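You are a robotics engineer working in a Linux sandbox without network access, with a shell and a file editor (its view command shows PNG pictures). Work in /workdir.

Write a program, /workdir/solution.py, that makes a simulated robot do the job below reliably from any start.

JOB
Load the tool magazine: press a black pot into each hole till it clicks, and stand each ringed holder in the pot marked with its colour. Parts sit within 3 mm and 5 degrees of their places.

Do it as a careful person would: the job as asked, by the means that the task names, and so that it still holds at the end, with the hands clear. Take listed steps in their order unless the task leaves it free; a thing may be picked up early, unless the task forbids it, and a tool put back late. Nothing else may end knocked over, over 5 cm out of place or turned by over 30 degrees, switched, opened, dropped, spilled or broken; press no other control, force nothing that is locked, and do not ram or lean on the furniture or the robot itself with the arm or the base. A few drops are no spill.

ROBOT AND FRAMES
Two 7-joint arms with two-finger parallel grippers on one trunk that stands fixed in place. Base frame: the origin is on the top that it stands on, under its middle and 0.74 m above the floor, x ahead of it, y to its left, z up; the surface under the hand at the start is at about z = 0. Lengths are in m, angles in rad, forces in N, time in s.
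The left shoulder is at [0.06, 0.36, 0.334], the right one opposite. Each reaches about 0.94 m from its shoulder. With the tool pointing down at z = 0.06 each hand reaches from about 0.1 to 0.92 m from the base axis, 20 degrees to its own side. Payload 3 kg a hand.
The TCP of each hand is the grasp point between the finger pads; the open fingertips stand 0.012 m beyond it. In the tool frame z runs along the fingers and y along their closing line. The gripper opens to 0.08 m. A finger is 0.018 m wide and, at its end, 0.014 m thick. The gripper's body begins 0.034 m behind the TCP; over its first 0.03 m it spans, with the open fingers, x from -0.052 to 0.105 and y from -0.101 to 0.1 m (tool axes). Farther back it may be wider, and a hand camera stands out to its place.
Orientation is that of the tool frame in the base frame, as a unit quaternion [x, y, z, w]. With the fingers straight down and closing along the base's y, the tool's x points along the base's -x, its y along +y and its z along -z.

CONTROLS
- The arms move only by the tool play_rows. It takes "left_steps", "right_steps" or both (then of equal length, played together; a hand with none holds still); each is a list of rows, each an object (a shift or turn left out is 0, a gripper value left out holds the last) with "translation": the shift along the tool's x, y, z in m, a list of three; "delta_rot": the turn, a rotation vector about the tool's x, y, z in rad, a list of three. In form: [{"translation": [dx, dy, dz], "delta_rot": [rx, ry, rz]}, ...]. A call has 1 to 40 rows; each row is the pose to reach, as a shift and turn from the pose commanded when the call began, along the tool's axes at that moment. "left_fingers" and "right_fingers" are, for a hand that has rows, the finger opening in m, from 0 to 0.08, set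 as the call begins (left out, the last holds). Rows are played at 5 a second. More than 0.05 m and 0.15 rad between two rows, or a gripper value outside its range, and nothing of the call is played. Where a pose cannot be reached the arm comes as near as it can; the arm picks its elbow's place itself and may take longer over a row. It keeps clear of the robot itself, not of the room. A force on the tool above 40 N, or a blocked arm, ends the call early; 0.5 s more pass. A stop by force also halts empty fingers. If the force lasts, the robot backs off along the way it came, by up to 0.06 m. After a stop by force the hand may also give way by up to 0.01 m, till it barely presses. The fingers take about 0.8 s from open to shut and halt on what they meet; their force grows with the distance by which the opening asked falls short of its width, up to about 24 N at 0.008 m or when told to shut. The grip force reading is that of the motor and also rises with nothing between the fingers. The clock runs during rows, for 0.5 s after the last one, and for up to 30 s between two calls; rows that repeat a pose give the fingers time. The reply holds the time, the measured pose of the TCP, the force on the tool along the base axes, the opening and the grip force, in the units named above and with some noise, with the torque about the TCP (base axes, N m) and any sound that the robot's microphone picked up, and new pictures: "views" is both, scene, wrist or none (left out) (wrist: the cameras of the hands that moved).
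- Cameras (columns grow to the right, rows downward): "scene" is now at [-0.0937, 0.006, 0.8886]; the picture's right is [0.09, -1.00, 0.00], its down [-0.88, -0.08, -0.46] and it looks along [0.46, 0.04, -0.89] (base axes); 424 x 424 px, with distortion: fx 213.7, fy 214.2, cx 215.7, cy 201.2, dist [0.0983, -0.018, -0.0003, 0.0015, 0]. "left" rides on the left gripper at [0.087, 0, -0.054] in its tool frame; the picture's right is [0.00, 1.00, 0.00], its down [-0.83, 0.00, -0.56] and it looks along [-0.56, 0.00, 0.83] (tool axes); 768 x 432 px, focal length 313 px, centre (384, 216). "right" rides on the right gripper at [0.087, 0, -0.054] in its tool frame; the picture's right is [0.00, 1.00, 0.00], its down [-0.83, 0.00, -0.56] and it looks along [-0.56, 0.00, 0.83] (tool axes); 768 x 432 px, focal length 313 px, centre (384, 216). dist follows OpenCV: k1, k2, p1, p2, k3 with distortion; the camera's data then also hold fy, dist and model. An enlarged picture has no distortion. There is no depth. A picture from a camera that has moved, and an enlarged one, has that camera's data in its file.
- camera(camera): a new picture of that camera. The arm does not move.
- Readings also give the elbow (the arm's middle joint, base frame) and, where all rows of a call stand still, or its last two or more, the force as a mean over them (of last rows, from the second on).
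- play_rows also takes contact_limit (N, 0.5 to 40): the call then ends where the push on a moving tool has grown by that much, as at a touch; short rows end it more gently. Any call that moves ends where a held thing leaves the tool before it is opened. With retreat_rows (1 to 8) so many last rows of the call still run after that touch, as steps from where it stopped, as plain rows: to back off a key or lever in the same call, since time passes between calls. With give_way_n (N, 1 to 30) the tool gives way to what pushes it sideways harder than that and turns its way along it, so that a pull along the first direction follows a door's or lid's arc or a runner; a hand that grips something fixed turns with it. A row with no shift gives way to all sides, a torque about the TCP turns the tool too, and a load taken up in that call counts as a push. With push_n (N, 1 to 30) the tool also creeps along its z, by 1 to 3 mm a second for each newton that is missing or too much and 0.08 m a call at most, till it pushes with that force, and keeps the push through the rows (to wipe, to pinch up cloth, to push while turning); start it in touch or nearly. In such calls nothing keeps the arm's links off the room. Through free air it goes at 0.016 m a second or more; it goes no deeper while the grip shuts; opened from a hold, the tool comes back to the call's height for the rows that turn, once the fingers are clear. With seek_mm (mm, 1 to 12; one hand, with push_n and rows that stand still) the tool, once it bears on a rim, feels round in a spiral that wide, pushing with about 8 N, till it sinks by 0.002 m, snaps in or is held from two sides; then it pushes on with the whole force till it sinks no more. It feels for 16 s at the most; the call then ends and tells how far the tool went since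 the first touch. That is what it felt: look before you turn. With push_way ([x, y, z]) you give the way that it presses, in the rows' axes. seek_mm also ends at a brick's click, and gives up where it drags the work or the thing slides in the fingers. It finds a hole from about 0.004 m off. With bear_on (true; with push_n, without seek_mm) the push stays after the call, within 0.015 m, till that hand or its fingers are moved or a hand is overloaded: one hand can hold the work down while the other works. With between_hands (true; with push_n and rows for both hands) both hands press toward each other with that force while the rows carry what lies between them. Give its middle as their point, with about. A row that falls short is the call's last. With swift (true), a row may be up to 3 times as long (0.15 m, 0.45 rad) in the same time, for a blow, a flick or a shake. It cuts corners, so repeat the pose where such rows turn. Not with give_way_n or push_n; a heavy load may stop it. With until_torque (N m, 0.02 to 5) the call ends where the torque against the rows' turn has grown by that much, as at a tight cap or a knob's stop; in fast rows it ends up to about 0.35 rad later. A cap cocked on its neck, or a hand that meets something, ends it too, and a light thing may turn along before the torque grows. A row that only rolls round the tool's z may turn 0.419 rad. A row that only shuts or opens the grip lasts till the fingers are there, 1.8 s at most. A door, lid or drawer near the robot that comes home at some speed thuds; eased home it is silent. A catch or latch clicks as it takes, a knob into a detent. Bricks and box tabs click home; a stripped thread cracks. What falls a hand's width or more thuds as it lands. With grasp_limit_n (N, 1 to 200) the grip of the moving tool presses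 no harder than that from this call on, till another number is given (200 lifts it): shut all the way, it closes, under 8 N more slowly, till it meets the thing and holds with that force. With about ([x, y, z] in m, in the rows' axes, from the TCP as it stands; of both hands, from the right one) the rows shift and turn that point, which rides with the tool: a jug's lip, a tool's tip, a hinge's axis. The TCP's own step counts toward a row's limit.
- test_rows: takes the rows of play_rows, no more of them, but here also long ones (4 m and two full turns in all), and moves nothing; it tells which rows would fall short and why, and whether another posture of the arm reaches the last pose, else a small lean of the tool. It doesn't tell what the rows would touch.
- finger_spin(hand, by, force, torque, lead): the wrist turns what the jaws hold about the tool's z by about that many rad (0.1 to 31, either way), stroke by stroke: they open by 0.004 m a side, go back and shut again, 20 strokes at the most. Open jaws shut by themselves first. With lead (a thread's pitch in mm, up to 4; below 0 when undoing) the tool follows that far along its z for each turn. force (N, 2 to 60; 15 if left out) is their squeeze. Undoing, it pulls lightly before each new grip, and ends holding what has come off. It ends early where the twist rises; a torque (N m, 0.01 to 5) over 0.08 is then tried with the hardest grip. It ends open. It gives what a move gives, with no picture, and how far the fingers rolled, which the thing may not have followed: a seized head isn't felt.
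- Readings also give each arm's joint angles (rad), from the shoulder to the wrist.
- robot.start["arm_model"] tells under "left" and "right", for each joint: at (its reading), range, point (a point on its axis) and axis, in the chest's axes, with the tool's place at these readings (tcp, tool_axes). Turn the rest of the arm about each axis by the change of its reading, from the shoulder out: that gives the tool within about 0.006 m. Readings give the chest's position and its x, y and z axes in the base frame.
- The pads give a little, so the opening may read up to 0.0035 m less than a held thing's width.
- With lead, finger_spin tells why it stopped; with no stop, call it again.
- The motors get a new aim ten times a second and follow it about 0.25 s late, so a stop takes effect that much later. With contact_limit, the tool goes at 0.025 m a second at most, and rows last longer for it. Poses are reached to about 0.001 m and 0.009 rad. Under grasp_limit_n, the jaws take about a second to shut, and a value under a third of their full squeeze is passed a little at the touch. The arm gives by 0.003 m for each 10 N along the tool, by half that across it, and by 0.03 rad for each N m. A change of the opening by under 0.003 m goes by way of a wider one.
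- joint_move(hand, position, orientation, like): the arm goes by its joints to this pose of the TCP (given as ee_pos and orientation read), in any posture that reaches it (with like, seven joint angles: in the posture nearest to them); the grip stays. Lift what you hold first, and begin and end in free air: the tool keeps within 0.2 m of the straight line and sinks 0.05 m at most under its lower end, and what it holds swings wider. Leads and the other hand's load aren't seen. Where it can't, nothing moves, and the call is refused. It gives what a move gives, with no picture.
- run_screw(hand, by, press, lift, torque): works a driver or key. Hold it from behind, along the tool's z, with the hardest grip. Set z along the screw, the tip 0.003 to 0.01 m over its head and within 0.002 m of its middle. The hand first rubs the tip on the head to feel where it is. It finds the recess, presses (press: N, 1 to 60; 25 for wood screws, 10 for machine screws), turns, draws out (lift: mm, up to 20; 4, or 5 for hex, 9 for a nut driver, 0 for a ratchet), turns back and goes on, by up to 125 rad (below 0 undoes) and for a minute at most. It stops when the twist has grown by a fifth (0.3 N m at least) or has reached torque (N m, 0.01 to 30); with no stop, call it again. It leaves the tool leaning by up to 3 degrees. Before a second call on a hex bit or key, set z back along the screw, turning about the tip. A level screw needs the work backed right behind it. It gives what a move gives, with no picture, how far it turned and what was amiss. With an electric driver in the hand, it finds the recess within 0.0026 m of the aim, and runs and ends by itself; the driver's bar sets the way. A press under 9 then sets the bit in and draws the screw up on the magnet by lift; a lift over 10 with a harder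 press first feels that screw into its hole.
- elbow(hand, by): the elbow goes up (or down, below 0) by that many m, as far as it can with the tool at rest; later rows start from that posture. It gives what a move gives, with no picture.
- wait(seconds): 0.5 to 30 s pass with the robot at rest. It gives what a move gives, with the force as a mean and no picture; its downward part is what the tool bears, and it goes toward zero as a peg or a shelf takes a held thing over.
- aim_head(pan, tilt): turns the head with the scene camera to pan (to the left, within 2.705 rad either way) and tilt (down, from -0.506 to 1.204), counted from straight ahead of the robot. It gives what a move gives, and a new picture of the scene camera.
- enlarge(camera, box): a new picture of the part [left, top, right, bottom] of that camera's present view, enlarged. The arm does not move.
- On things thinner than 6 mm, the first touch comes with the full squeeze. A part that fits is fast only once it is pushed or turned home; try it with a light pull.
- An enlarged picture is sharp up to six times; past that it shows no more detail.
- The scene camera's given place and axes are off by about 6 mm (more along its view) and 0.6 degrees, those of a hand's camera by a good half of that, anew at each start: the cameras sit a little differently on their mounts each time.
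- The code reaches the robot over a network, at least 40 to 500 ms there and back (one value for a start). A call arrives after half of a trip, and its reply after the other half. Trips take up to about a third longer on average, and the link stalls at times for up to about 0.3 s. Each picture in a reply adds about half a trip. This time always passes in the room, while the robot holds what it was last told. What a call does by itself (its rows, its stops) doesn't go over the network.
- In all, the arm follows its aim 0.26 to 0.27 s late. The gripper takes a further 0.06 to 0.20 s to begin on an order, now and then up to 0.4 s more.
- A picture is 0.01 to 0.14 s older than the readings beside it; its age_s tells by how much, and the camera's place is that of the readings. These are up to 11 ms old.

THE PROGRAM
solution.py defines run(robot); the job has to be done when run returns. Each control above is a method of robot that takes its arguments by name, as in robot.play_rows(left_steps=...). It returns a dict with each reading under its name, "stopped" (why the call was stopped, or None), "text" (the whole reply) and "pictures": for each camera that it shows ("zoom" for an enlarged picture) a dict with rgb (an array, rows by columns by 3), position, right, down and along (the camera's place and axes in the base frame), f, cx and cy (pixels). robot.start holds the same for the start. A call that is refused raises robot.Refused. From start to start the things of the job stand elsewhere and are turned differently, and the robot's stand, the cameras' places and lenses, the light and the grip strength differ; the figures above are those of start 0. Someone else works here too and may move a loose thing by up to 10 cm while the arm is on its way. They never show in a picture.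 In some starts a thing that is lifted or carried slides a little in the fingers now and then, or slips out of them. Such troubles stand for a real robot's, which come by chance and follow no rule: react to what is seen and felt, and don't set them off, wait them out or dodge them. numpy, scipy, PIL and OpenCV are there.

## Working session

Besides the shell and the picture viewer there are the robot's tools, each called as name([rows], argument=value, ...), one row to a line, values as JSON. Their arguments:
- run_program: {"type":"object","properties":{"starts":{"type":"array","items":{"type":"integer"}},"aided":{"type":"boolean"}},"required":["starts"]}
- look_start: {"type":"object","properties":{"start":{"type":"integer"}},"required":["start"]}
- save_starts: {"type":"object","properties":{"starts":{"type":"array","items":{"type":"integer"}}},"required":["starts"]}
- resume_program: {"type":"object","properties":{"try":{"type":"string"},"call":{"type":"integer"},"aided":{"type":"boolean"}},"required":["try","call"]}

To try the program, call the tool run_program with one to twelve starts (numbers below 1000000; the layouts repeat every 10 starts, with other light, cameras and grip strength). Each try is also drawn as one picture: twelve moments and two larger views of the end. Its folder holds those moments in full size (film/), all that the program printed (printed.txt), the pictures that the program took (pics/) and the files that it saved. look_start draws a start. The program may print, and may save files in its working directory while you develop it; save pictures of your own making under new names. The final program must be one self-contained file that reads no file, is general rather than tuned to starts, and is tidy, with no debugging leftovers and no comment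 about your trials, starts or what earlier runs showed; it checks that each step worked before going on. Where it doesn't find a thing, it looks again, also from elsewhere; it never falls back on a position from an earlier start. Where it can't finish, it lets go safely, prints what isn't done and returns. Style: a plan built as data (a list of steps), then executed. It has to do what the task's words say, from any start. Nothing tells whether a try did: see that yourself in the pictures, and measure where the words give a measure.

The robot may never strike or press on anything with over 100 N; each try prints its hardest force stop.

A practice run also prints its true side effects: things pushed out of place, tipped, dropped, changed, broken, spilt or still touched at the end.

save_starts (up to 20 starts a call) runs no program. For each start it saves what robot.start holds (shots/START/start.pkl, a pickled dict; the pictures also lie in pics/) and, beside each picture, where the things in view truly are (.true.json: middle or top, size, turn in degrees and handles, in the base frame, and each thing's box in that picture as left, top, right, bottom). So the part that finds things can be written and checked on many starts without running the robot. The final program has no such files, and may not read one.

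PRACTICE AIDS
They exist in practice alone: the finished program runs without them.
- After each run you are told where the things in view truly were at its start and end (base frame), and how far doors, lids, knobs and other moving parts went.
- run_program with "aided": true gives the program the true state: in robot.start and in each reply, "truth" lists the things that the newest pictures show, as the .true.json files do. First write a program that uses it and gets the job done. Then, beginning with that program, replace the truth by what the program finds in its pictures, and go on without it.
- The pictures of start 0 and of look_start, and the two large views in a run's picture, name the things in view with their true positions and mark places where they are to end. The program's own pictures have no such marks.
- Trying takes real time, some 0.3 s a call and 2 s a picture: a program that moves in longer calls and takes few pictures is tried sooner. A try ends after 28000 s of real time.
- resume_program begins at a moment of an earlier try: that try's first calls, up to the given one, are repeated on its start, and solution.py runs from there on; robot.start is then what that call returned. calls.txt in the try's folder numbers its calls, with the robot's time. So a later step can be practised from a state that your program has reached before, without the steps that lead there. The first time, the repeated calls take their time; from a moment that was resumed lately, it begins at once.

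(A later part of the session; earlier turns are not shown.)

```bash
cd /workdir && cat src/f_plan.py src/e_scene.py
```

```text
# ---------------------------------------------------------------------------- planning moves

LOOK_HEIGHT = 0.2  # of the hand, when it looks at a part and when it travels empty
CARRY_HEIGHT = 0.072  # of a carried part's lowest point, where nothing is in its way
HOVER = 0.034  # of a part over its place, before it is set in
FINGER_ROOM = 0.016  # how much wider than a part the fingers open
LEAST_GAP, GOOD_GAP = 0.003, 0.015

# way_out: the direction in which the hand comes and goes.
Stance = namedtuple("Stance", "pose way_out heading cost")
# hole: None on the table; onward: the grips, one of which must be possible there to get the part further.
Place = namedtuple("Place", "part hole onward")


def held_with(shape, grip):
    """The part in the tool frame."""
    axis = np.array([np.sin(grip.lean), 0.0, -np.cos(grip.lean)])
    return Part(shape, PAD_AHEAD * UP - grip.height * axis, axis)


def pose_holding(load, part, like):
    """The tool's pose that puts its load where the part is, turned as little as possible from these axes."""
    axes = turn(swing(like @ load.axis, part.axis)) @ like
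    return Pose(part.foot - axes @ load.foot, axes)


def backed_off(pose, way_out):
    return shifted(pose, way_out * max(LOOK_HEIGHT - pose.at[2], 0) / way_out[2])


def stances(arm, load, part, opening, points):
    """All ways for the open hand to come to the part, hold it like this load and leave."""
    first = pose_holding(load, part, TOOL_DOWN).axes
    poses = [pose_holding(load, part, spin @ first) for spin in turn(np.outer(around(36), part.axis))]
    ways = [unit(part.axis * max(part.axis[2], 0) - 0.35 * pose.axes[:, 2]) for pose in poses]
    options = [(pose, way, GOOD_GAP) for pose, way in zip(poses, ways) if way[2] > 0.6]
    if part.tilt < 0.1 and load.axis[2] < -0.9:
        points = points[points[:, 2] > max(poses[0].at[2] - 0.0135, part.foot[2] + 0.018)]
    for stage in (lambda pose, way: pose, backed_off, lambda pose, way: shifted(pose, CARRY_HEIGHT * UP),
                  *(lambda pose, way, out=out: shifted(pose, out * way) for out in (0.015, 0.035, 0.06, 0.09))):
        if options:
            gaps = arm.gaps([stage(pose, way) for pose, way, _ in options], opening, points)
            options = [(pose, way, min(gap, least)) for (pose, way, least), gap in zip(options, gaps) if gap > LEAST_GAP]
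    return [Stance(pose, way, arm.attitude(pose)[2], GOOD_GAP / gap - 1 + 3 * abs(pose.axes[2, 1]))
            for pose, way, gap in options]


def grip_stances(arm, part, grip, points):
    return stances(arm, held_with(part.shape, grip), part, grip.width + FINGER_ROOM, points)


def places(scene, arm, part, hole, points):
    """Where a part may be put, the best first: its seat, or else somewhere to take it up in a better grip."""
    shape, seat = part.shape, scene.magazine.seated(part.shape, hole)
    vacant = not is_taken(seat.point(0.03), [it for it in scene.loose if it is not part], 0.02)
    if vacant and arm.misses < 2:
        yield Place(seat, hole, None)
    final = [grip for grip in shape.grips
             if vacant and seats_with(held_with(shape, grip)) and grip_stances(arm, seat, grip, points)]
    for other, colour in enumerate(COLOURS) if final and shape is not POT and arm.misses < 2 else ():
        spare = scene.magazine.seated(shape, other)
        empty = (HOLDERS[colour], other) not in scene.loaded and not is_taken(spare.middle, scene.loose, 0.025)
        if other != hole and (POT, other) in scene.loaded and empty:
            yield Place(spare, other, final)
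    for spot in scene.free_spots(arm, part.middle, 0.04)[max(arm.misses - 2, 0) % 3:] if final or arm.load else ():
        yield Place(Part(shape, spot, UP), None, final or None)
    upside_down = shape is POT and part.tilt > 2.5
    slope = -0.33 if upside_down else POT_SLOPE * (shape is POT)
    righting = [grip for grip in shape.grips if 0.7 < grip.lean < 1.25 - slope and grip.cost < AWKWARD]
    for room in (0.075, 0.05) if final and part.tilt > 0.5 else ():
        for spot in scene.free_spots(arm, part.middle, room):
            for heading in around(6) + arm.bearing(spot):
                lying = resting(shape, spot, unit(level(heading) + slope * UP))
                yield Place(lying, None, None if upside_down else righting)


def seats_with(load):
    """Whether the fingers are far enough up a part for it to go home."""
    fingertips = FINGERTIP * [(1, 1, 1), (-1, 1, 1)]
    return load.axis[2] < -0.1 and ((fingertips - load.foot) @ load.axis).min() > load.shape.sections[0][1] - 0.001


def deliveries(scene, arm, part, hole, loads, points):
    """The best place that the part can be put in as one of the loads, and the stances there for each load."""
    for place in places(scene, arm, part, hole, points):
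        options = [stances(arm, load, place.part, width + FINGER_ROOM, points)
                   if place.hole is None or seats_with(load) else [] for load, width in loads]
        if any(options) and (place.onward is None or any(grip_stances(arm, place.part, grip, points) for grip in place.onward)):
            return place, options
    return None, []


def plan_pick(scene, arm, part, hole, dearest):
    """The best grip and stance for taking up a part that is to go into the hole, or None."""
    points = scene.obstacles(without=part)
    picks = {grip: grip_stances(arm, part, grip, points) for grip in part.shape.grips if grip.cost < dearest}
    grips = [grip for grip in picks if picks[grip]]
    if not grips:
        return None
    _, puts = deliveries(scene, arm, part, hole, [(held_with(part.shape, grip), grip.width) for grip in grips], points)
    heading, options = arm.attitude(arm.aim)[2], []
    for grip, choices in zip(grips, puts):
        for pick in picks[grip] if choices else ():
            failures = sum(not differs(pick.pose, pose, 0.02, 0.5) for pose in scene.failed_grips)
            onward = min(put.cost + 0.4 * abs(put.heading - pick.heading) for put in choices)
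            options.append((grip.cost + pick.cost + onward + 2 * failures + 0.1 * abs(pick.heading - heading), grip, pick))
    return min(options, key=lambda option: option[0])[1:] if options else None


def plan_lift(scene, part):
    """The shortest sideways shift after which the part can be lifted past what overhangs it."""
    points = np.vstack([scene.magazine.skin(), *(other.skin() for other in scene.neighbours(part))])
    points = points[norm((points - part.middle)[:, :2]) < 0.15]
    if part.foot[2] < DISC_UNDERSIDE - 0.004:
        wanted = np.minimum(part.distance(points) - 0.002, 0.003)
        for length, heading in [(0, 0.0), *product((0.006, 0.015, 0.03, 0.05), around(12))]:
            slide = length * level(heading) + 0.001 * UP
            way = [slide / 2, *(slide + rise * UP for rise in np.arange(0, CARRY_HEIGHT, 0.006))]
            if all((part.distance(points - shift) > wanted).all() for shift in way):
                return slide
    return np.zeros(3)


def plan_drag(scene, arm, part, dearest):
    """How to pull a part under the shut fingertips to where it can be gripped: a stance and a shift, or None."""
    def can_be_gripped(it):
        return any(grip_stances(arm, it, grip, points) for grip in it.shape.grips if grip.cost < dearest)

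    points, skin = scene.obstacles(without=part), part.skin()
    if np.ptp(skin[:, 2]) > 0.07 or can_be_gripped(part):
        return None
    crest = Part(part.shape, skin[skin[:, 2] > skin[:, 2].max() - 0.0015].mean(0), UP)
    tips = [Part(part.shape, FINGERTIP * (-np.sign(lean), 0, 1), np.array([np.sin(lean), 0, -np.cos(lean)]))
            for lean in (0.0, 0.3, -0.3, 0.6)]
    touches = sorted((it for tip in tips for it in stances(arm, tip, crest, 0.0, points)), key=lambda it: it.cost)
    wanted = np.minimum(part.distance(points) - 0.004, 0.0)
    drags = sorted(product((0.03, 0.06, 0.1, 0.15), around(8)), key=lambda it: it[0] * (1 + 1.5 * abs(np.sin(it[1]))))
    for length, angle in drags if touches else ():
        way = np.outer(np.arange(0.005, length + 0.001, 0.005), level(np.arctan2(*part.axis[1::-1]) + angle))
        moved = part._replace(foot=part.foot + way[-1])
        free = scene.inland(moved.middle) > 0.035 and all((part.distance(points - it) > wanted).all() for it in way)
        for touch in touches if free and can_be_gripped(moved) else ():
            if arm.gaps([shifted(touch.pose, shift) for shift in way], 0.0, points).min() > LEAST_GAP:
                return touch, way[-1]
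    return None


def exposure(scene, arm, route):
    """A cost for carrying a load high up and close to the table's edge."""
    at = stacked([route[0], *arm.between(route, 0.03, np.pi)])[0]
    nearness = np.exp(-np.array([scene.inland(spot) for spot in at[1:]]) / 0.04)
    return 50 * (norm(np.diff(at, axis=0)) * at[1:, 2] * nearness).sum()


def plan_route(scene, arm, goal, opening):
    """The best of some routes to the goal that stays in reach and clear of everything, or None."""
    start, points, routes = arm.aim, scene.obstacles(), []
    low, high = sorted((start.at[2], goal.at[2]))
    for z in (high, low, *(z for z in (high + 0.03, high + 0.07, high + 0.115, 0.3) if high < z <= 0.3)):
        first, last = at_height(start, z), at_height(goal, z)
        line = arm.between([first, last], 0.02)
        middle, aside = line[len(line) // 2], unit(np.cross(UP, last.at - first.at))
        home = np.array([0.52, 0.22 * arm.outward, z])
        detours = [[], *([shifted(middle, by * aside)] for by in (-0.06, 0.06, -0.13, 0.13)),
                   *([Pose(at, start.axes), Pose(at, goal.axes)] for at in (middle.at, first.at, last.at, home))]
        for detour in detours:
            route = [start, first, *detour, last, goal]
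            cost = norm(np.diff(stacked(route)[0], axis=0)).sum() + 0.03 * len(detour) + 2 * abs(z - high)
            routes.append((cost + exposure(scene, arm, route) if arm.load else cost, route))
    routes.sort(key=lambda option: option[0])
    for margin, (_, route) in product((0.012, 0.004), routes):
        gaps = arm.gaps([start, *arm.between(route, 0.015, 0.1)], opening, points, arm.load, spare=0.0)
        easing = 0.001 * (np.arange(len(gaps)) - 2)
        wanted = np.minimum(margin, np.minimum(max(gaps[0], 0.002) + easing, gaps[-1] + easing[::-1]))
        coming_into_reach = np.cumprod(gaps == -1) * (easing < 0.003) > 0
        if gaps[-1] > 0 and ((gaps >= wanted) | coming_into_reach).all():
            corners = [pose for before, pose in zip(route, route[1:]) if differs(pose, before) and differs(pose, goal)]
            return [*corners, goal]
    return None


def differs(pose, other, by=0.001, turned=0.01):
    return norm(pose.at - other.at) > by or norm(turn_of(pose.axes @ other.axes.T)) > turned


# ---------------------------------------------------------------------------- what is on the table

BOARD_WIDTH, BOARD_DEPTH, BOARD_HEIGHT = 0.42, 0.152, 0.263
RACK_HEIGHT, CLUTTER_HEIGHT = 0.022, 0.04


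def find_board(pale):
    """The middle of the instruction board's foot and its axes, from a map of pale colours."""
    best, best_score = None, 0.3
    cells = np.moveaxis(np.mgrid[-25:26, -62:63], 0, -1) * CELL
    for heading in np.linspace(-0.3, 0.3, 21):
        ahead, aside = np.moveaxis(cells @ turn(UP * heading)[:2, :2], -1, 0)
        foot = (ahead < 0) & (ahead > -0.02) & (np.abs(aside) < BOARD_WIDTH / 2)
        beside = (np.abs(ahead) < 0.02) & (np.abs(aside) < BOARD_WIDTH / 2 + 0.03) & ~foot
        score = zone_mean(pale, foot) - 1.5 * zone_mean(pale, beside)
        if score.max() > best_score:
            best, best_score = Pose(table_grid(0.0).reshape(-1, 3)[score.argmax()], turn(UP * heading)), score.max()
    return best


class Scene:
    """Where everything is believed to be."""

    def __init__(self):
        self.magazine = self.board = None
        self.bare = self.edge = None  # how much bare table there is round each cell; the table's outline
        self.fixtures = np.zeros((0, 3))  # points on the board, the rack and whatever else is in the way
        self.loose = []
        self.loaded = set()  # (shape, hole) of what is in its place
        self.mirages = []  # parts that were not there at a closer look
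        self.failed_grips = []  # poses in which the hand did not get hold of a part

    def parts(self, without=None):
        return [part for part in self.loose if part is not without] + [self.magazine.seated(*it) for it in self.loaded]

    def neighbours(self, part):
        return [other for other in self.parts() if 0.03 < norm((other.middle - part.middle)[:2]) < 0.2]

    def obstacles(self, without=None):
        magazine = [self.magazine.skin()] if self.magazine else []
        return np.vstack([self.fixtures, *magazine, *(part.skin() for part in self.parts(without))])

    def map_table(self, views):
        """Find the bare table, the instruction board and the large coloured things that stand about."""
        flats, grid = [view.flattened(0.003) for view in views], table_grid(0.0)
        round_magazine = np.abs(norm(grid - self.magazine.centre) - 0.22) < 0.06
        table_hues = {}
        for camera in {flat.camera for flat in flats}:
            hues = tint(np.vstack([flat.colours[round_magazine[flat.seen]] for flat in flats if flat.camera is camera]),
                        camera.dim_white)[0]
            table_hues[camera] = np.median(hues[norm(hues) > 0.04], axis=0)

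        def bare(rgb, camera):
            return hue_likeness(tint(rgb, camera.dim_white)[0], table_hues[camera], 0.45)

        def coloured(rgb, camera):
            return ramp(norm(tint(rgb, camera.dim_white)[0]), 0.05, 0.07) * (1 - bare(rgb, camera))

        def blue(rgb, camera):
            return coloured(rgb, camera) * (tint(rgb, camera.dim_white)[0].argmax(-1) == 2)

        def pale(rgb, camera):
            hue, light = tint(rgb, camera.paints[-1])
            return ramp(light, 0.5, 0.65) * ramp(norm(hue), 0.1, 0.07) * (1 - bare(rgb, camera))

        def patches(rating):
            found = (consensus(flats, rating) > 0.35).astype(np.uint8)
            found = cv2.morphologyEx(found, cv2.MORPH_OPEN, disc_kernel(0.01))
            _, labels, stats, _ = cv2.connectedComponentsWithStats(found)
            large = ((stats[labels, cv2.CC_STAT_AREA] * CELL ** 2 > 0.005) & (found > 0)).astype(np.uint8)
            return cv2.morphologyEx(large, cv2.MORPH_CLOSE, disc_kernel(0.03)) > 0

        self.bare = cv2.distanceTransform(cv2.medianBlur((consensus(flats, bare) > 0.15).astype(np.uint8), 5),
                                          cv2.DIST_L2, 3) * CELL
        self.edge = cv2.convexHull(grid[self.bare > 0.015][:, :2].astype(np.float32))
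        rack, clutter = patches(blue), patches(lambda rgb, camera: coloured(rgb, camera) - blue(rgb, camera))
        heights = np.where(rack, RACK_HEIGHT, CLUTTER_HEIGHT * clutter)
        tops = (grid + heights[..., None] * UP)[::2, ::2]
        self.fixtures, self.board = tops[tops[..., 2] > 0], find_board(consensus(flats, pale))
        if self.board:
            face = [(-BOARD_DEPTH * up, BOARD_WIDTH * aside, BOARD_HEIGHT * up)
                    for up, aside in product(np.linspace(0, 1, 20), np.linspace(-0.52, 0.52, 28))]
            self.fixtures = np.vstack([self.fixtures, self.board.at + np.array(face) @ self.board.axes.T])

    def inland(self, spot):
        """How far a spot is inside the table's outline."""
        return cv2.pointPolygonTest(self.edge, spot[:2], True)

    def may_hold(self, spot, shape):
        """Whether a patch of the shape's colour is on the table, and is no mark on the magazine or the board."""
        if self.inland(spot) < -0.04:
            return False
        if self.board:
            ahead, aside, up = (spot - self.board.at) @ self.board.axes
            if ahead < -up * BOARD_DEPTH / BOARD_HEIGHT + 0.005 and abs(aside) < BOARD_WIDTH / 2:
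                return False
        if sum(part.shape is shape and norm(part.middle - spot) < 0.02 for part in self.mirages) > 2:
            return False
        offset = spot - self.magazine.centre
        if norm(offset[:2]) < DISC_RADIUS and offset[2] < 0.01:
            return False
        if shape is POT:
            return True
        hole = COLOURS.index(shape.name)
        marks = np.array([self.magazine.dots()[hole], self.magazine.spots(MARK_INSIDE + 0.005)[hole]])
        return norm(marks - spot).min() > 0.016

    def free_spots(self, arm, near, room):
        """A few bare places well within the arm's reach with so much room round them, the nearest first."""
        spots = table_grid(0.0)[self.bare > room]
        spots = spots[np.abs(norm((spots - arm.shoulder)[:, :2]) - 0.5) < 0.14]
        spots = spots[norm((spots - self.magazine.centre)[:, :2]) > DISC_RADIUS + room]
        for part in self.loose:
            if norm(part.middle - near) > 0.001:
                spots = spots[part.distance(spots + 0.03 * UP) > room]
        chosen = []
        while len(spots) and len(chosen) < 4:
            chosen.append(spots[norm(spots - near).argmin()])
            spots = spots[norm(spots - chosen[-1]) > 0.06]
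        return chosen

    def refit_magazine(self, views, also=()):
        """Measure the magazine where it was last seen; tells whether it is still there."""
        magazine, agree, in_sight = fit_magazine(views, self.magazine, [*self.parts(), *also])
        if agree < 0.3 * in_sight - 3:
            return False
        if agree > 25:
            self.magazine = magazine._replace(centre=np.r_[magazine.centre[:2], DISC_TOP])
        return True

    def update(self, views, held):
        """Bring the loose parts up to date with the pictures; gives the shapes that are still missing."""
        if not self.refit_magazine(views):
            self.magazine = next(filter(None, map(spot_magazine, reversed(views))), self.magazine)
            self.refit_magazine(views)
        sightings = [fit_again(views, part, self.neighbours(part)) for part in self.loose]
        self.loose = [part if seen < 50 else now for part, (now, sureness, seen) in zip(self.loose, sightings)
                      if seen < 50 or sureness > LIKELY]
        self.loose += find_parts(views, self.missing(held), self.parts(), self.may_hold)
        self.loaded |= {(part.shape, COLOURS.index(part.shape.name)) for part in self.loose if self.is_home(part)}
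        self.loose = [squared(part) for part in self.loose if not self.is_home(part)]
        return self.missing(held)

    def is_seated(self, part, hole):
        offset = part.middle - self.magazine.seated(part.shape, hole).middle
        return norm(offset[:2]) < 0.005 and abs(offset[2]) < 0.005 and part.tilt < np.radians(5)

    def is_home(self, part):
        """Whether this is a holder that stands in its own pot."""
        return any(COLOURS[hole] == part.shape.name and self.is_seated(part, hole) for _, hole in self.loaded)

    def missing(self, held):
        wanted = Counter([POT] * len(COLOURS) + list(HOLDERS.values()))
        return list((wanted - Counter(part.shape for part in self.parts() + held)).elements())


def squared(part):
    """A part that seems to stand is taken to stand quite upright."""
    return resting(part.shape, part.middle, UP) if part.tilt < 0.1 else part
```

```bash
cd /workdir && cat src/d_parts.py && cat hooks.py x1.py x2.py && cat lg.sh lr.sh ed.py
```

```text
# ---------------------------------------------------------------------------- finding pots and holders

PAINT, BORE, NOSE, STEEL = range(4)  # kinds of edges
EDGE_WEIGHTS = np.array([1.0, 1.0, 0.7, 0.25])
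RING = 2  # which section of a holder is painted

SURE, LIKELY = 0.62, 0.48  # shares of a part's edges that are where they should be

# seen: the number of edge points in sight.
Sighting = namedtuple("Sighting", "part sureness seen")


def crossed_by(section, eye, points):
    """In a part's frame: whether the lines of sight to the points cross a section, and whether before them."""
    low, high, first, last = section
    rays = points - eye + 1e-9
    span = np.sort((np.array([low, high]) - eye[2]) / rays[:, 2:], 1)
    share = np.clip(-(rays[:, :2] @ eye[:2]) / (rays[:, :2] ** 2).sum(1), *span.T)
    nearest = eye + share[:, None] * rays
    return norm(nearest[:, :2]) < np.interp(nearest[:, 2], (low, high), (first, last)) + 0.0008, share < 0.998


def outline(part, view):
    """Points on the part's visible edges, in its own frame, with their tangents, outward sides and kinds."""
    eye = (view.at - part.foot) @ turn(swing(UP, part.axis))
    facing, away = np.arctan2(eye[1], eye[0]), norm(eye[:2]) + 1e-6
    spokes, edges = level(facing + around(24)), []
    kinds = (PAINT, PAINT) if part.shape is POT else (STEEL, STEEL, PAINT, NOSE, NOSE)
    for index, (low, high, first, last) in enumerate(part.shape.sections):
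        taper = (last - first) / (high - low)
        graze = (first + taper * (eye[2] - low)) / away
        front = np.cos(around(24)) > graze
        points, tangents = [], []
        for height, radius, face_seen in ((low, first, eye[2] < low), (high, last, eye[2] > high)):
            rim = spokes[front != face_seen][::1 if radius > 0.013 else 3]
            if radius > 0.013 or height == high:
                chamfer = 0.0013 if height == 0 or index > RING + 1 else 0.0005 * (index < RING)
                points.append((radius - chamfer) * rim + UP * height)
                tangents.append(np.cross(UP, rim) * (1 if (height == high) == face_seen else -1))
        for sign in (-1, 1) if abs(graze) < 1 else ():
            spoke = level(facing + sign * np.arccos(graze))
            rise = np.arange(0.002, high - low - 0.001, 0.003)[:, None]
            points.append((first + taper * rise) * spoke + UP * (low + rise))
            tangents.append(np.tile(sign * (UP + taper * spoke), (len(rise), 1)))
        points, tangents = np.vstack(points), np.vstack(tangents)
        free = np.ones(len(points), bool)
        for other, section in enumerate(part.shape.sections):
            if other != index:
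                crossed, before = crossed_by(section, eye, points)
                free &= ~(crossed & (before | (kinds[other] == kinds[index])))
        edges.append((points[free], tangents[free], np.full(free.sum(), kinds[index])))
    if part.shape is POT and eye[2] - POT_TOP > 0.3 * away:
        edges.append((BORE_RADIUS * spokes + UP * (POT_TOP - 0.001), np.cross(spokes, UP), np.full(24, BORE)))
    return [np.concatenate(column) for column in zip(*edges)]


def edge_rating(kind, shape, camera):
    """Rates how much a place looks like this kind of edge of the shape; a clear one is above 1."""
    def contrast(slope, inside, outside):
        return norm(slope) / (1.5 + 0.02 * (inside.mean(-1) + outside.mean(-1)))

    def dark_inside(slope, inside, outside):
        return contrast(slope, inside, outside) * np.where(slope.sum(-1) > 0, 1, 0.4)

    def pot(slope, inside, outside):
        return dark_inside(slope, inside, outside) * ramp(likeness(inside, POT, camera), -0.1, 0.3)

    def bore(slope, inside, outside):
        return contrast(slope, inside, outside) * (slope.sum(-1) < 0) * ramp(likeness(inside, POT, camera), 0, 0.2)

    return (pot if shape is POT else paint_edge(shape, camera), bore, dark_inside, contrast)[kind]


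def nudged(part, state):
    """The part with its middle shifted by the first three numbers and its axis tilted by the last two."""
    axis = turn(swing(UP, part.axis)) @ unit(np.r_[state[3:], 1])
    return Part(part.shape, part.middle + state[:3] - part.shape.middle * axis, axis)


def scan_outline(part, view, doubt, others):
    """Scan across the part's edges; yields each kind with its scan, its shift for a nudge and the picture's scale."""
    local, tangents, kinds = outline(part, view)
    axes = turn(swing(UP, part.axis))
    points = part.foot + local @ axes.T
    seen = view.shows(points) & ~is_hidden(view, points, others)
    tangents = tangents @ axes.T
    pixels, normals = edge_normals(view, points, tangents, np.cross(tangents, unit(view.at - points)))
    motions = [*np.eye(3), np.cross(axes[:, 1], points - part.middle), np.cross(-axes[:, 0], points - part.middle)]
    slope = np.stack([((view.project(points + 1e-5 * motion) - pixels) * normals).sum(1) for motion in motions], 1) / 1e-5
    for kind in np.unique(kinds[seen]):
        rows = seen & (kinds == kind)
        reach = min(2 + 1.5 * norm(slope[rows] @ doubt).max(), 60)
        scan = Scan(view, pixels[rows], normals[rows], reach, edge_rating(kind, part.shape, view.camera))
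        yield kind, scan, slope[rows], view.scale(part.middle)


def fit_part(views, guess, reach=0.005, tilt_doubt=0.04, others=(), play=np.zeros((1, 5))):
    """Fit a part to its edges in the pictures.

    The guess is good to about reach and tilt_doubt; play holds rows of further nudges that it may have had.
    """
    views = [view for view in views
             if norm(view.at - guess.middle) < 0.6 and view.shows(guess.middle + 0.012 * CORNERS).any()]
    spread = np.diag(np.r_[np.broadcast_to(reach, 3), tilt_doubt, tilt_doubt] ** 2) + play.T @ play
    doubt, firmness = np.linalg.cholesky(spread), np.linalg.inv(spread)
    scans = [scan for view in views for scan in scan_outline(guess, view, doubt, others)]
    if not scans:
        return Sighting(guess, 0.0, 0)
    random, best = np.random.default_rng(0), np.zeros((1, 5))
    for share in (0.8, 0.4, 0.2, 0.1):
        states = best[np.arange(500) % len(best)] + share * random.normal(size=(500, 5)) @ doubt.T
        slack = share * (0.25 * doubt[:3].max() + 0.008 * np.abs(doubt[3:]).max())
        score = sum(EDGE_WEIGHTS[kind] * scan.support(states @ slope.T, 0.5 + slack * scale).sum(1)
                    for kind, scan, slope, scale in scans)
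        best = states[np.argsort((states @ firmness * states).sum(1) - score)[:12]]
    part, centre = nudged(guess, best[0]), best[0]
    scans = [scan for view in views for scan in scan_outline(part, view, doubt / 4, others)]
    state = np.zeros(5)
    for _ in range(6):
        matrix, vector = firmness, -firmness @ centre
        fits, seen = np.zeros(4), np.zeros(4)
        for kind, scan, slope, scale in scans:
            noise = 0.6 + 0.0004 * scale
            offsets, strengths = scan.nearest(slope @ state, 1.5 * noise)
            miss, clearness = (offsets - slope @ state) / noise, ramp(strengths, 0.5, 1.5)
            weights = EDGE_WEIGHTS[kind] * clearness / (noise * (1.5 + miss ** 2)) ** 2
            matrix, vector = matrix + slope.T * weights @ slope, vector + slope.T @ (weights * offsets)
            fits[kind] += clearness[np.abs(miss) < 1].sum()
            seen[kind] += len(miss)
        state = np.linalg.solve(matrix, vector)
    sureness = min(fits @ EDGE_WEIGHTS / (seen @ EDGE_WEIGHTS + 5), 0.3 + fits[PAINT] / (seen[PAINT] + 2))
    return Sighting(nudged(part, state), sureness, seen[:STEEL].sum())


def fit_load(view, load, pose, opening, swivel):
    """Fit a part in the fingers, which may have slid down, and swivelled by about so much between the pads."""
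    closing, pads = pose.axes[:, 1], pose.at + PAD_AHEAD * pose.axes[:, 2]
    drops = [drop for drop in np.arange(0, 0.1, 0.0055)
             if fills(load._replace(foot=load.foot - drop * pose.axes[2]), opening)] or [0.0]
    from_above, options = load.axis[2] < -0.9, []
    for drop, angle in product(drops, 2.5 * swivel * np.arange(-3, 4) if swivel > 0.05 else [0.0]):
        axes = turn(angle * closing) @ pose.axes
        guess = load.carried_to(Pose(pads - PAD_AHEAD * axes[:, 2] - drop * UP, axes))
        tilt = (np.cross(closing, guess.axis) @ turn(swing(UP, guess.axis)))[:2]
        play = np.array([np.r_[0.003 * UP, 0, 0], np.r_[0.001 * closing, 0, 0],
                         swivel * np.r_[np.cross(closing, guess.middle - pads), tilt]])
        sighting = fit_part([view], guess, *((0.0001, 0.003) if from_above else (0.002, 0.02)), play=play)
        options.append((sighting.sureness - 3 * drop - 0.1 * np.sqrt(abs(angle)), sighting))
    return max(options, key=lambda option: option[0])[1]


def disc_kernel(outer, inner=-1.0):
    half = int(outer / CELL)
    radius = np.hypot(*np.mgrid[-half:half + 1, -half:half + 1]) * CELL
    return ((radius > inner) & (radius <= outer)).astype(np.uint8)


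def zone_mean(image, zone):
    return cv2.filter2D(image.astype(np.float32), -1, (zone / zone.sum()).astype(np.float32))


def consensus(flats, rating):
    """For each cell of the table grid, the mean rating of its colour in the pictures that show it."""
    total, count = np.zeros((2, *flats[0].seen.shape), np.float32)
    for colours, seen, camera in flats:
        total[seen] += rating(colours, camera)
        count += seen
    return total / (count + 0.3)


def blobs(layers, shape):
    """Places where the pictures agree on a small patch of the shape's colour, the clearest first."""
    responses = []
    for flats in layers.values():
        alike = consensus(flats, lambda rgb, camera: likeness(rgb, shape, camera))
        response = zone_mean(alike, disc_kernel(0.021)) - zone_mean(alike, disc_kernel(0.04, 0.029))
        goes_on = cv2.dilate(zone_mean(alike, disc_kernel(0.013)), disc_kernel(0.044, 0.038))
        responses.append(response if shape is POT else response * (1 - 0.85 * goes_on))
    best, heights = np.max(responses, 0), np.array(list(layers))[np.argmax(responses, 0)]
    peaks = (best == cv2.dilate(best, disc_kernel(0.02))) & (best > 0.02)
    order = np.argsort(-best[peaks])
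    return (table_grid(0.0)[peaks] + np.outer(heights[peaks], UP))[order]


def resting(shape, middle, axis):
    """The part with its middle here, raised if it would sink into the table."""
    part = Part(shape, middle - shape.middle * axis, axis)
    return part._replace(foot=part.foot - UP * min(part.skin()[:, 2].min(), 0))


def best_of(sightings):
    return max(sightings, key=lambda sighting: sighting.sureness)


def fit_standing(views, shape, spot, others):
    """Fit a part that stands, or nearly so, to a patch of its colour."""
    sighting = fit_part(views, resting(shape, spot - 0.003 * UP, UP), (0.004, 0.004, 0.008), 0.08, others)
    if sighting.sureness > 0.3:
        sighting = fit_part(views, resting(shape, sighting.part.middle, sighting.part.axis), 0.003, 0.05, others)
        upright = fit_part(views, resting(shape, sighting.part.middle, UP), 0.003, 0.02, others)
        sighting = best_of([upright, sighting])
    return sighting


def fit_fallen(views, shape, spot, others):
    """Fit a part that may lie any way to a patch of its colour."""
    nearest = sorted((view for view in views if view.shows(spot + 0.01 * CORNERS).all()), key=lambda view: norm(view.at - spot))
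    tilts = ((0.6, 8), (1.3, 12), (2.1, 8), (np.pi, 1)) if shape is POT else ((0.5, 8), (1.0, 12), (1.6, 16), (2.1, 12))
    axes = np.vstack([np.sin(tilt) * level(around(count)) + np.cos(tilt) * UP for tilt, count in tilts])
    rough = [fit_part(nearest[:3], resting(shape, spot - 0.012 * UP, axis), (0.006, 0.006, 0.01), 0.16, others) for axis in axes]
    rough.sort(key=lambda sighting: -sighting.sureness)
    better = best_of(fit_part(views, sighting.part, 0.005, 0.1, others) for sighting in rough[:4])
    return fit_part(views, better.part, 0.003, 0.05, others)


def find_parts(views, shapes, known, is_free):
    """Search the pictures for one more part of each of the shapes, besides those known."""
    if not shapes:
        return []
    layers = {z: [view.flattened(z) for view in views] for z in (0.025, 0.035, 0.046, 0.058, 0.07, 0.082)}
    spots = {shape.name: blobs(layers, shape) for shape in set(shapes)}
    shapes, found = list(shapes), []
    for fit, enough, patience in ((fit_standing, SURE, 6), (fit_any_way, 0.56, 6)):
        for shape in dict.fromkeys(shapes):
            misses = 0
            for spot in spots[shape.name]:
                others = [part for part in known + found if norm(part.middle - spot) < 0.2]
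                if shape in shapes and misses < patience and is_free(spot, shape) and not is_taken(spot, others, 0.006):
                    sighting = fit(views, shape, spot, others)
                    if sighting.sureness > enough and not is_taken(sighting.part.middle, others, 0.012):
                        found.append(sighting.part)
                        shapes.remove(shape)
                    else:
                        misses += 1
    return found


def fit_any_way(views, shape, spot, others):
    fallen = fit_fallen(views, shape, spot, others)
    standing = best_of(fit_standing(views, shape, at, others) for at in (spot, fallen.part.middle))
    return standing if standing.sureness > fallen.sureness - 0.03 else fallen


def fit_again(views, part, others):
    """Fit a known part to new pictures; one that seemed to have fallen may turn out to stand."""
    sighting = fit_part(views, part, 0.003, others=others)
    return best_of([sighting, fit_standing(views, part.shape, part.middle, others)]) if part.tilt > 0.3 else sighting


def is_taken(spot, parts, within):
    return any(part.distance(spot) < within for part in parts)



import pickle, time, builtins
_log=open('log.txt','w')
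def print(*a,**k):
    builtins.print(f'#{SPY.n if SPY else 0} t{SPY.t if SPY else 0}',*a,file=_log,flush=True)
    if a and isinstance(a[0],str) and a[0][:1].isupper() and not a[0][:3].isupper(): builtins.print(a[0][-110:])
SPY=None
np.set_printoptions(suppress=True,linewidth=200)
class Spy:
    def __init__(s,r): s.r=r; s.start=r.start; s.Refused=r.Refused; s.truth=r.start.get('truth'); s.n=0; s.t=0; s.off=None; s.job=None
    def nearest(s,part):
        if not s.truth: return None
        T=[(i,t) for i,t in enumerate(s.truth) if part.shape.name in t['name'].replace('-',' ').split()]
        if not T: return None
        i,t=min(T,key=lambda x:norm(part.point(x[1]['size'][2]/2)-x[1]['centre']))
        return i if part.shape is not POT or norm(part.point(.013)-t['centre'])<.03 else None
    def err(s,part):
        i=s.nearest(part)
        if i is None: return ''
        t=s.truth[i]; return f"err {((part.point(t['size'][2]/2)-t['centre'])*1000).round(1)} tilt {np.degrees(part.tilt):.1f}/{t['tilt']}"
    def play_rows(s,**k):
        side='left' if 'left_steps' in k else 'right'; arm=s.job.arms[side]
        held=s.nearest(arm.load.carried_to(arm.pose)) if arm.load else None
        if held is None: s.off=None
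        r=s.r.play_rows(**k); s.n+=1; s.t=r['time']; old=s.truth; s.truth=r.get('truth')
        P=Pose(np.array(r[side+'_ee_pos']),Rotation.from_quat(r[side+'_orientation']).as_matrix())
        builtins.print(s.n,side,*P.at.round(3),*r[side+'_elbow'],*r[side+'_joint angles'],file=_q,flush=True)
        if old and len(old)==len(s.truth):
          for i,(a,b) in enumerate(zip(old,s.truth)):
            if i==held:
                off=(np.array(b['centre'])-P.at)@P.axes
                if s.off is not None and norm(off-s.off)>0.002: print('SLID',b['name'],np.round((off-s.off)*1000),b['centre'],'tilt',b['tilt'],'op',r[side+'_opening'],'tcp',P.at.round(3))
                s.off=off
            elif norm(np.array(a['centre'])-b['centre'])>0.003: print('MOVED',b['name'],a['centre'],b['centre'],b['tilt'],'tcp',P.at.round(3))
        if r.get('heard') or r['stopped'] or 'push_n' in k: print('   ',r.get('heard'),(r['stopped'] or '')[:60],'seek'*('push_n' in k),'F',r[side+'_force'],'tcp',P.at.round(4))
        return r
    def elbow(s,hand,by):
        arm=s.job.arms[hand]; r=s.r.elbow(hand=hand,by=by); s.n+=1
        print('   ELBOW',arm.reply[hand+'_elbow'],r[hand+'_elbow'],'model',arm.solve([arm.pose])[1][0,3].round(3),'q',r[hand+'_joint angles'],'moved',((r[hand+'_ee_pos']-arm.pose.at)*1000).round(1),r['stopped'],round(r['time']-s.t,1))
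        return r
    def camera(s,camera):
        r=s.r.camera(camera=camera); s.n+=1; arm=s.job.arms[camera]
        d=dict(r['pictures'][camera]); d['truth']=r.get('truth'); d['pose']=tuple(arm.pose); d['opening']=arm.opening; d['side']=camera
        d['held']=arm.load and (arm.load.shape.name,arm.load.foot,arm.load.axis); d['gripped']=arm.load and tuple(arm.gripped[1:]); c=arm.camera; d['cam']=(c.mount,c.paints,c.dim_white)
        S=s.job.scene; d['mag']=S.magazine and tuple(S.magazine); d['loose']=[(p.shape.name,p.foot,p.axis) for p in S.loose]; d['loaded']=[(a.name,b) for a,b in S.loaded]
        cv2.imwrite(f'{s.n:04d}.png',d.pop('rgb')[...,::-1]); pickle.dump(d,open(f'{s.n:04d}.pkl','wb'))
        return r
def _wrap(cls,name,after):
    f=getattr(cls,name)
    def g(self,*a,**k):
        t=time.time(); r=f(self,*a,**k); after(self,r,a,time.time()-t); return r
    setattr(cls,name,g)
_last=[]
_fit=fit_part
def fit_part(*a,**k):
    r=_fit(*a,**k); _last[:]=(_last+[round(float(r.sureness),2)])[-2:]; return r
_fl=fit_load
_ll=[]
def fit_load(*a,**k):
    r=_fl(*a,**k); _ll.append(round(float(r.sureness),2)); return r
_q=open('q.txt','w')
_wrap(Job,'__init__',lambda j,r,a,t: setattr(SPY,'job',j))
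_g=Job.grasp
def _grasp(j,arm,p,g,st,wary):
    print('CHOOSE',p.shape.name,arm.side,p.foot.round(3),'tilt',round(np.degrees(p.tilt)),'lean',round(np.degrees(g.lean)),'h',round(g.height,3),'head',round(st.heading,2),'cost',round(st.cost,1)); _g(j,arm,p,g,st,wary)
Job.grasp=_grasp
_wrap(Job,'drag',lambda j,r,a,t: print('DRAG',a[1].middle.round(3),a[3].round(3),a[2].pose.axes[:,2].round(2),'F',a[0].force))
_wrap(Job,'measure',lambda j,r,a,t: print('   measure',r.foot.round(4),_last,SPY.err(r)))
_wrap(Job,'measure_load',lambda j,r,a,t: print('   load',(a[0].load.foot*1000).round(1),a[0].load.axis.round(3),[_ll.pop(0) for _ in range(len(_ll))],'op',a[0].opening,SPY.err(a[0].load.carried_to(a[0].pose))))
_wrap(Job,'line_up',lambda j,r,a,t: print('   lined',a[1].hole,a[1].part.foot.round(3),'tcp',r.at.round(4),'off',((a[0].pose.at-r.at)*1000).round(1),'q',np.round(a[0].reply[a[0].side+'_joint angles'],2)))
def _dump(s,r,a,t):
    print('UPDATE missing',[x.name for x in r],len(a[0]),'views',f'{t:.1f}s',[(p.shape.name,p.foot.round(3).tolist(),round(np.degrees(p.tilt))) for p in s.loose if p.tilt>0.1 or p.foot[2]>.012])
    pickle.dump((tuple(s.magazine),s.board and tuple(s.board),s.bare,s.edge,s.fixtures,[(p.shape.name,p.foot,p.axis) for p in s.loose],[(a.name,b) for a,b in s.loaded]),open(f'scene{SPY.n:04d}.pk','wb'))
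_wrap(Scene,'update',_dump)
_run=run
def run(robot):
    global SPY
    SPY=Spy(robot); _run(SPY)

def run(robot):
    np.set_printoptions(suppress=True,linewidth=200)
    import pickle
    if 'arm_model' not in robot.start: robot.start['arm_model']=pickle.load(open('/workdir/shots/2/start.pkl','rb'))['arm_model']
    arm=Arm(robot,'left')
    def show(): print(arm.pose.at.round(4),arm.force,[(t['centre'],t['tilt']) for t in arm.reply['truth'] if 'blue' in t['name']],arm.reply['time'])
    show()
    for f in (6,10,10,14):
        P=arm.between([arm.aim,shifted(arm.aim,np.array([-.0246,-.0042,0]))],.005)
        print(arm.play([arm.aim]*3+P,push_n=f,push_way=(-UP@arm.aim.axes).tolist())); arm.aim=arm.pose; show()
    arm.move(at_height(arm.aim,.25))
    J=[]; f=arm.forward
    def fw(j): J[:]=[j.copy()]; return f(j)
    arm.forward=fw
    for by in (-.03,-.1):
        arm.reply=robot.elbow(hand='left',by=by); arm.solve([arm.pose]); print(arm.reply['left_joint angles'],J[0].round(2),arm.reply['time'])
        p=arm.pose; arm.reply=robot.joint_move(hand='left',position=p.at.tolist(),orientation=Rotation.from_matrix(p.axes).as_quat().tolist(),like=J[0][0].tolist())
        print(arm.reply['left_joint angles'],arm.reply['time'],(arm.pose.at-p.at).round(4),arm.reply['stopped'],arm.reply['text'][:100])
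        arm.aim=p; arm.play([p]*2); print((arm.pose.at-p.at).round(4))


# experiment: let go of some loads on purpose to practise the recovery
_travel=Job.travel
_cnt=Counter(); _rng=np.random.default_rng(int(time.time()))
def _t(j,arm,goals,fingers=None):
    if arm.load:
        k='p' if arm.load.shape is POT else 'h'; _cnt[k]+=1
        if _cnt[k] in ((3,8) if k=='p' else (2,7)):
            route=plan_route(j.scene,arm,goals[0],arm.opening)
            if route:
                P=arm.between([arm.aim,*route],.03); P=[p for p in P[:max(2,int(len(P)*_rng.uniform(.3,.9)))]]
                if P[-1].at[0]<.6:
                    arm.play(P); up=shifted(arm.aim,.03*UP if k=='p' else 0*UP); hd=arm.attitude(up)[2]
                    for lean in ((1.3,1.1,.9) if k=='p' else (.55,.2)):
                        T=Pose(up.at,tool_axes(hd,lean))
                        if arm.gaps([T],.06,j.scene.obstacles(),arm.load)[0]>.005 and arm.load.carried_to(T).tilt>.4: arm.move(up,T); break
                    print('LETGO',arm.load.shape.name,arm.pose.at.round(3),round(arm.load.carried_to(arm.pose).tilt,1))
                    arm.load=None; arm.set_fingers(.06); raise Trouble('dropped on purpose')
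    return _travel(j,arm,goals,fingers)
Job.travel=_t
#!/bin/bash
for r in "$@"; do echo "== $r"; grep -E "SLID|MOVED|Trying|Putting|Once|Stopping|UPDATE|ELBOW|thud|pop|40 N|passed" runs/$r/log.txt | cut -c1-200 | sed 's/-ringed holder//g; s/ in its pot//; s/till it clicks//' | head -${N:-30}; echo "seeks $(grep -c seek runs/$r/log.txt)"; done
#!/bin/bash
awk -v a=$2 -v b=$3 '{n=substr($1,2)+0; if(n>=a&&n<=b)print}' runs/$1/log.txt | sed 's/-ringed holder//g; s/ in its pot//; s/till it clicks//; s/stopped in row//; s/(left hand)://; s/(right hand)://; s/the force on the tool//; s/  */ /g' | cut -c1-190
def sub(p,a,b,n=1):
    p='/workdir/src/'+p if not p.startswith('/') else p
    s=open(p).read(); assert s.count(a)>=1,(p,a); assert n!=1 or s.count(a)==1,('many',a); open(p,'w').write(s.replace(a,b))
def span(p,a,z,b):
    p='/workdir/src/'+p if not p.startswith('/') else p
    s=open(p).read(); i=s.index(a); j=s.index(z,i+1) if z else len(s); open(p,'w').write(s[:i]+b+s[j:])
```

```bash
cd /workdir && grep -n DRAG runs/015_start4*/log.txt | cut -c1-200; sed -n 335,352p runs/015_start42/calls.txt | cut -c1-220; ./lr.sh 015_start42 338 350
```

```text
runs/015_start42/log.txt:144:#346 t538.8 DRAG [0.446 0.245 0.018] [-0.099 -0.017  0.   ] [ 0.  0. -1.] F [0.1 0.  0.6]
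runs/015_start42/log.txt:152:#380 t610.0 DRAG [0.434 0.242 0.02 ] [-0.098 -0.019  0.   ] [ 0.  0. -1.] F [-1.6 -1.7  3.2]
runs/015_start42/log.txt:159:#423 t709.2 DRAG [0.431 0.242 0.019] [-0.098 -0.018  0.   ] [-0.23  0.19 -0.96] F [ 0.4  0.1 -0.5]
runs/015_start42/log.txt:166:#439 t738.3 DRAG [0.43  0.242 0.02 ] [-0.098 -0.018  0.   ] [-0.23  0.19 -0.96] F [-2.2 -0.4  8.1]
runs/015_start42/log.txt:172:#456 t772.8 DRAG [0.416 0.239 0.02 ] [-0.03  -0.003  0.   ] [ 0.  0. -1.] F [2.4 0.1 6.9]
runs/015_start42/log.txt:179:#484 t837.3 DRAG [0.397 0.237 0.02 ] [-0.06  -0.006  0.   ] [-0.19 -0.23 -0.96] F [0.1 0.2 0.1]
runs/015_start42/log.txt:184:#500 t873.8 DRAG [0.397 0.238 0.021] [-0.06  -0.006  0.   ] [-0.19 -0.23 -0.96] F [ 0.4 -0.1 -0.2]
runs/015_start42/log.txt:190:#516 t910.8 DRAG [0.396 0.237 0.02 ] [-0.06  -0.006  0.   ] [-0.19 -0.23 -0.96] F [ 0.9 -0.1  0.3]
runs/015_start42/log.txt:242:#631 t1091.9 DRAG [0.577 0.241 0.02 ] [ 0.06  -0.002  0.   ] [ 0.  0. -1.] F [ 0.2  0.1 -0.1]
runs/015_start42/log.txt:248:#647 t1120.3 DRAG [0.577 0.24  0.02 ] [ 0.06  -0.004  0.   ] [ 0.  0. -1.] F [ 1.  -0.9  0.8]
runs/015_start42/log.txt:253:#663 t1152.3 DRAG [0.577 0.24  0.02 ] [ 0.06  -0.005  0.   ] [ 0.  0. -1.] F [0.7 0.4 0.5]
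runs/015_start42/log.txt:258:#679 t1180.3 DRAG [0.577 0.24  0.02 ] [ 0.03  -0.003  0.   ] [ 0.  0. -1.] F [ 0.1  0.  -0.5]
runs/015_start42/log.txt:265:#695 t1209.8 DRAG [0.577 0.24  0.02 ] [ 0.06  -0.005  0.   ] [ 0.  0. -1.] F [0.4 0.  1.5]
runs/015_start44/log.txt:139:#301 t520.3 DRAG [ 0.423 -0.041  0.024] [-0.014 -0.026  0.   ] [ 0.  0. -1.] F [ 0.6 -0.6  0.1]
runs/015_start44/log.txt:253:#539 t910.5 DRAG [0.243 0.309 0.019] [0.095 0.032 0.   ] [-0.56  0.1  -0.83] F [0.3 0.9 0. ]
runs/015_start44/log.txt:259:#555 t945.9 DRAG [0.247 0.311 0.015] [0.145 0.04  0.   ] [-0.56  0.1  -0.83] F [-0.5  0.7  1. ]
runs/015_start44/log.txt:265:#571 t976.6 DRAG [0.244 0.309 0.018] [0.096 0.029 0.   ] [-0.56  0.1  -0.83] F [ 0.2  0.1 -0.1]
runs/015_start44/log.txt:270:#587 t1010.7 DRAG [0.247 0.31  0.015] [0.145 0.04  0.   ] [-0.56  0.1  -0.83] F [ 0.5  0.2 -0.4]
runs/015_start44/log.txt:276:#603 t1039.4 DRAG [0.246 0.311 0.015] [0.058 0.016 0.   ] [-0.56  0.1  -0.83] F [-0.2 -0.5  0. ]
runs/015_start44/log.txt:282:#619 t1068.3 DRAG [0.243 0.309 0.018] [0.058 0.017 0.   ] [-0.56  0.1  -0.83] F [ 0.6 -0.3 -0.1]
runs/015_start44/log.txt:287:#635 t1097.4 DRAG [0.246 0.31  0.017] [0.058 0.016 0.   ] [-0.56  0.1  -0.83] F [-0.1  0.2  0.8]
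runs/015_start44/log.txt:293:#651 t1126.5 DRAG [0.246 0.31  0.016] [0.058 0.015 0.   ] [-0.56  0.1  -0.83] F [-0.2 -1.   0.5]
runs/015_start44/log.txt:299:#667 t1155.2 DRAG [0.243 0.308 0.019] [0.057 0.018 0.   ] [-0.56  0.1  -0.83] F [-0.4 -0.1  0. ]
runs/015_start47/log.txt:187:#443 t705.0 DRAG [0.618 0.241 0.028] [0.03  0.002 0.   ] [ 0.  0. -1.] F [-1.2 -1.6  3.3]
335 507.4 s camera
336 510.6 s play_rows
337 510.8 s camera
338 513.3 s play_rows
339 513.7 s camera
340 521.2 s play_rows
341 527.3 s play_rows
342 527.4 s camera
343 529.6 s play_rows
344 532.3 s play_rows
345 533.1 s play_rows
346 538.8 s play_rows
347 540.1 s play_rows
348 542.0 s play_rows
349 548.5 s play_rows
350 548.6 s camera
351 551.0 s play_rows
352 551.2 s camera
#339 t513.3 UPDATE missing [] 4 views 2.2s [('blue', [0.404, 0.238, 0.027], 101)]
#342 t527.3 measure [0.4036 0.2374 0.0282] [0.65, 0.64] err [-0.7 0.1 -0.4] tilt 102.6/101
#344 t532.3 MOVED blue [0.46, 0.247, 0.016] [0.457, 0.246, 0.02] 90 tcp [0.418 0.239 0.052]
#344 t532.3 None 10 change F [0.2, -0.3, 0.4] tcp [0.4179 0.2388 0.0518]
#346 t538.8 MOVED blue [0.457, 0.246, 0.02] [0.449, 0.245, 0.02] 90 tcp [0.319 0.221 0.049]
#346 t538.8 DRAG [0.446 0.245 0.018] [-0.099 -0.017 0. ] [ 0. 0. -1.] F [0.1 0. 0.6]
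#346 t538.8 Trying again: stand the blue (its part had to be pulled clear first).
```

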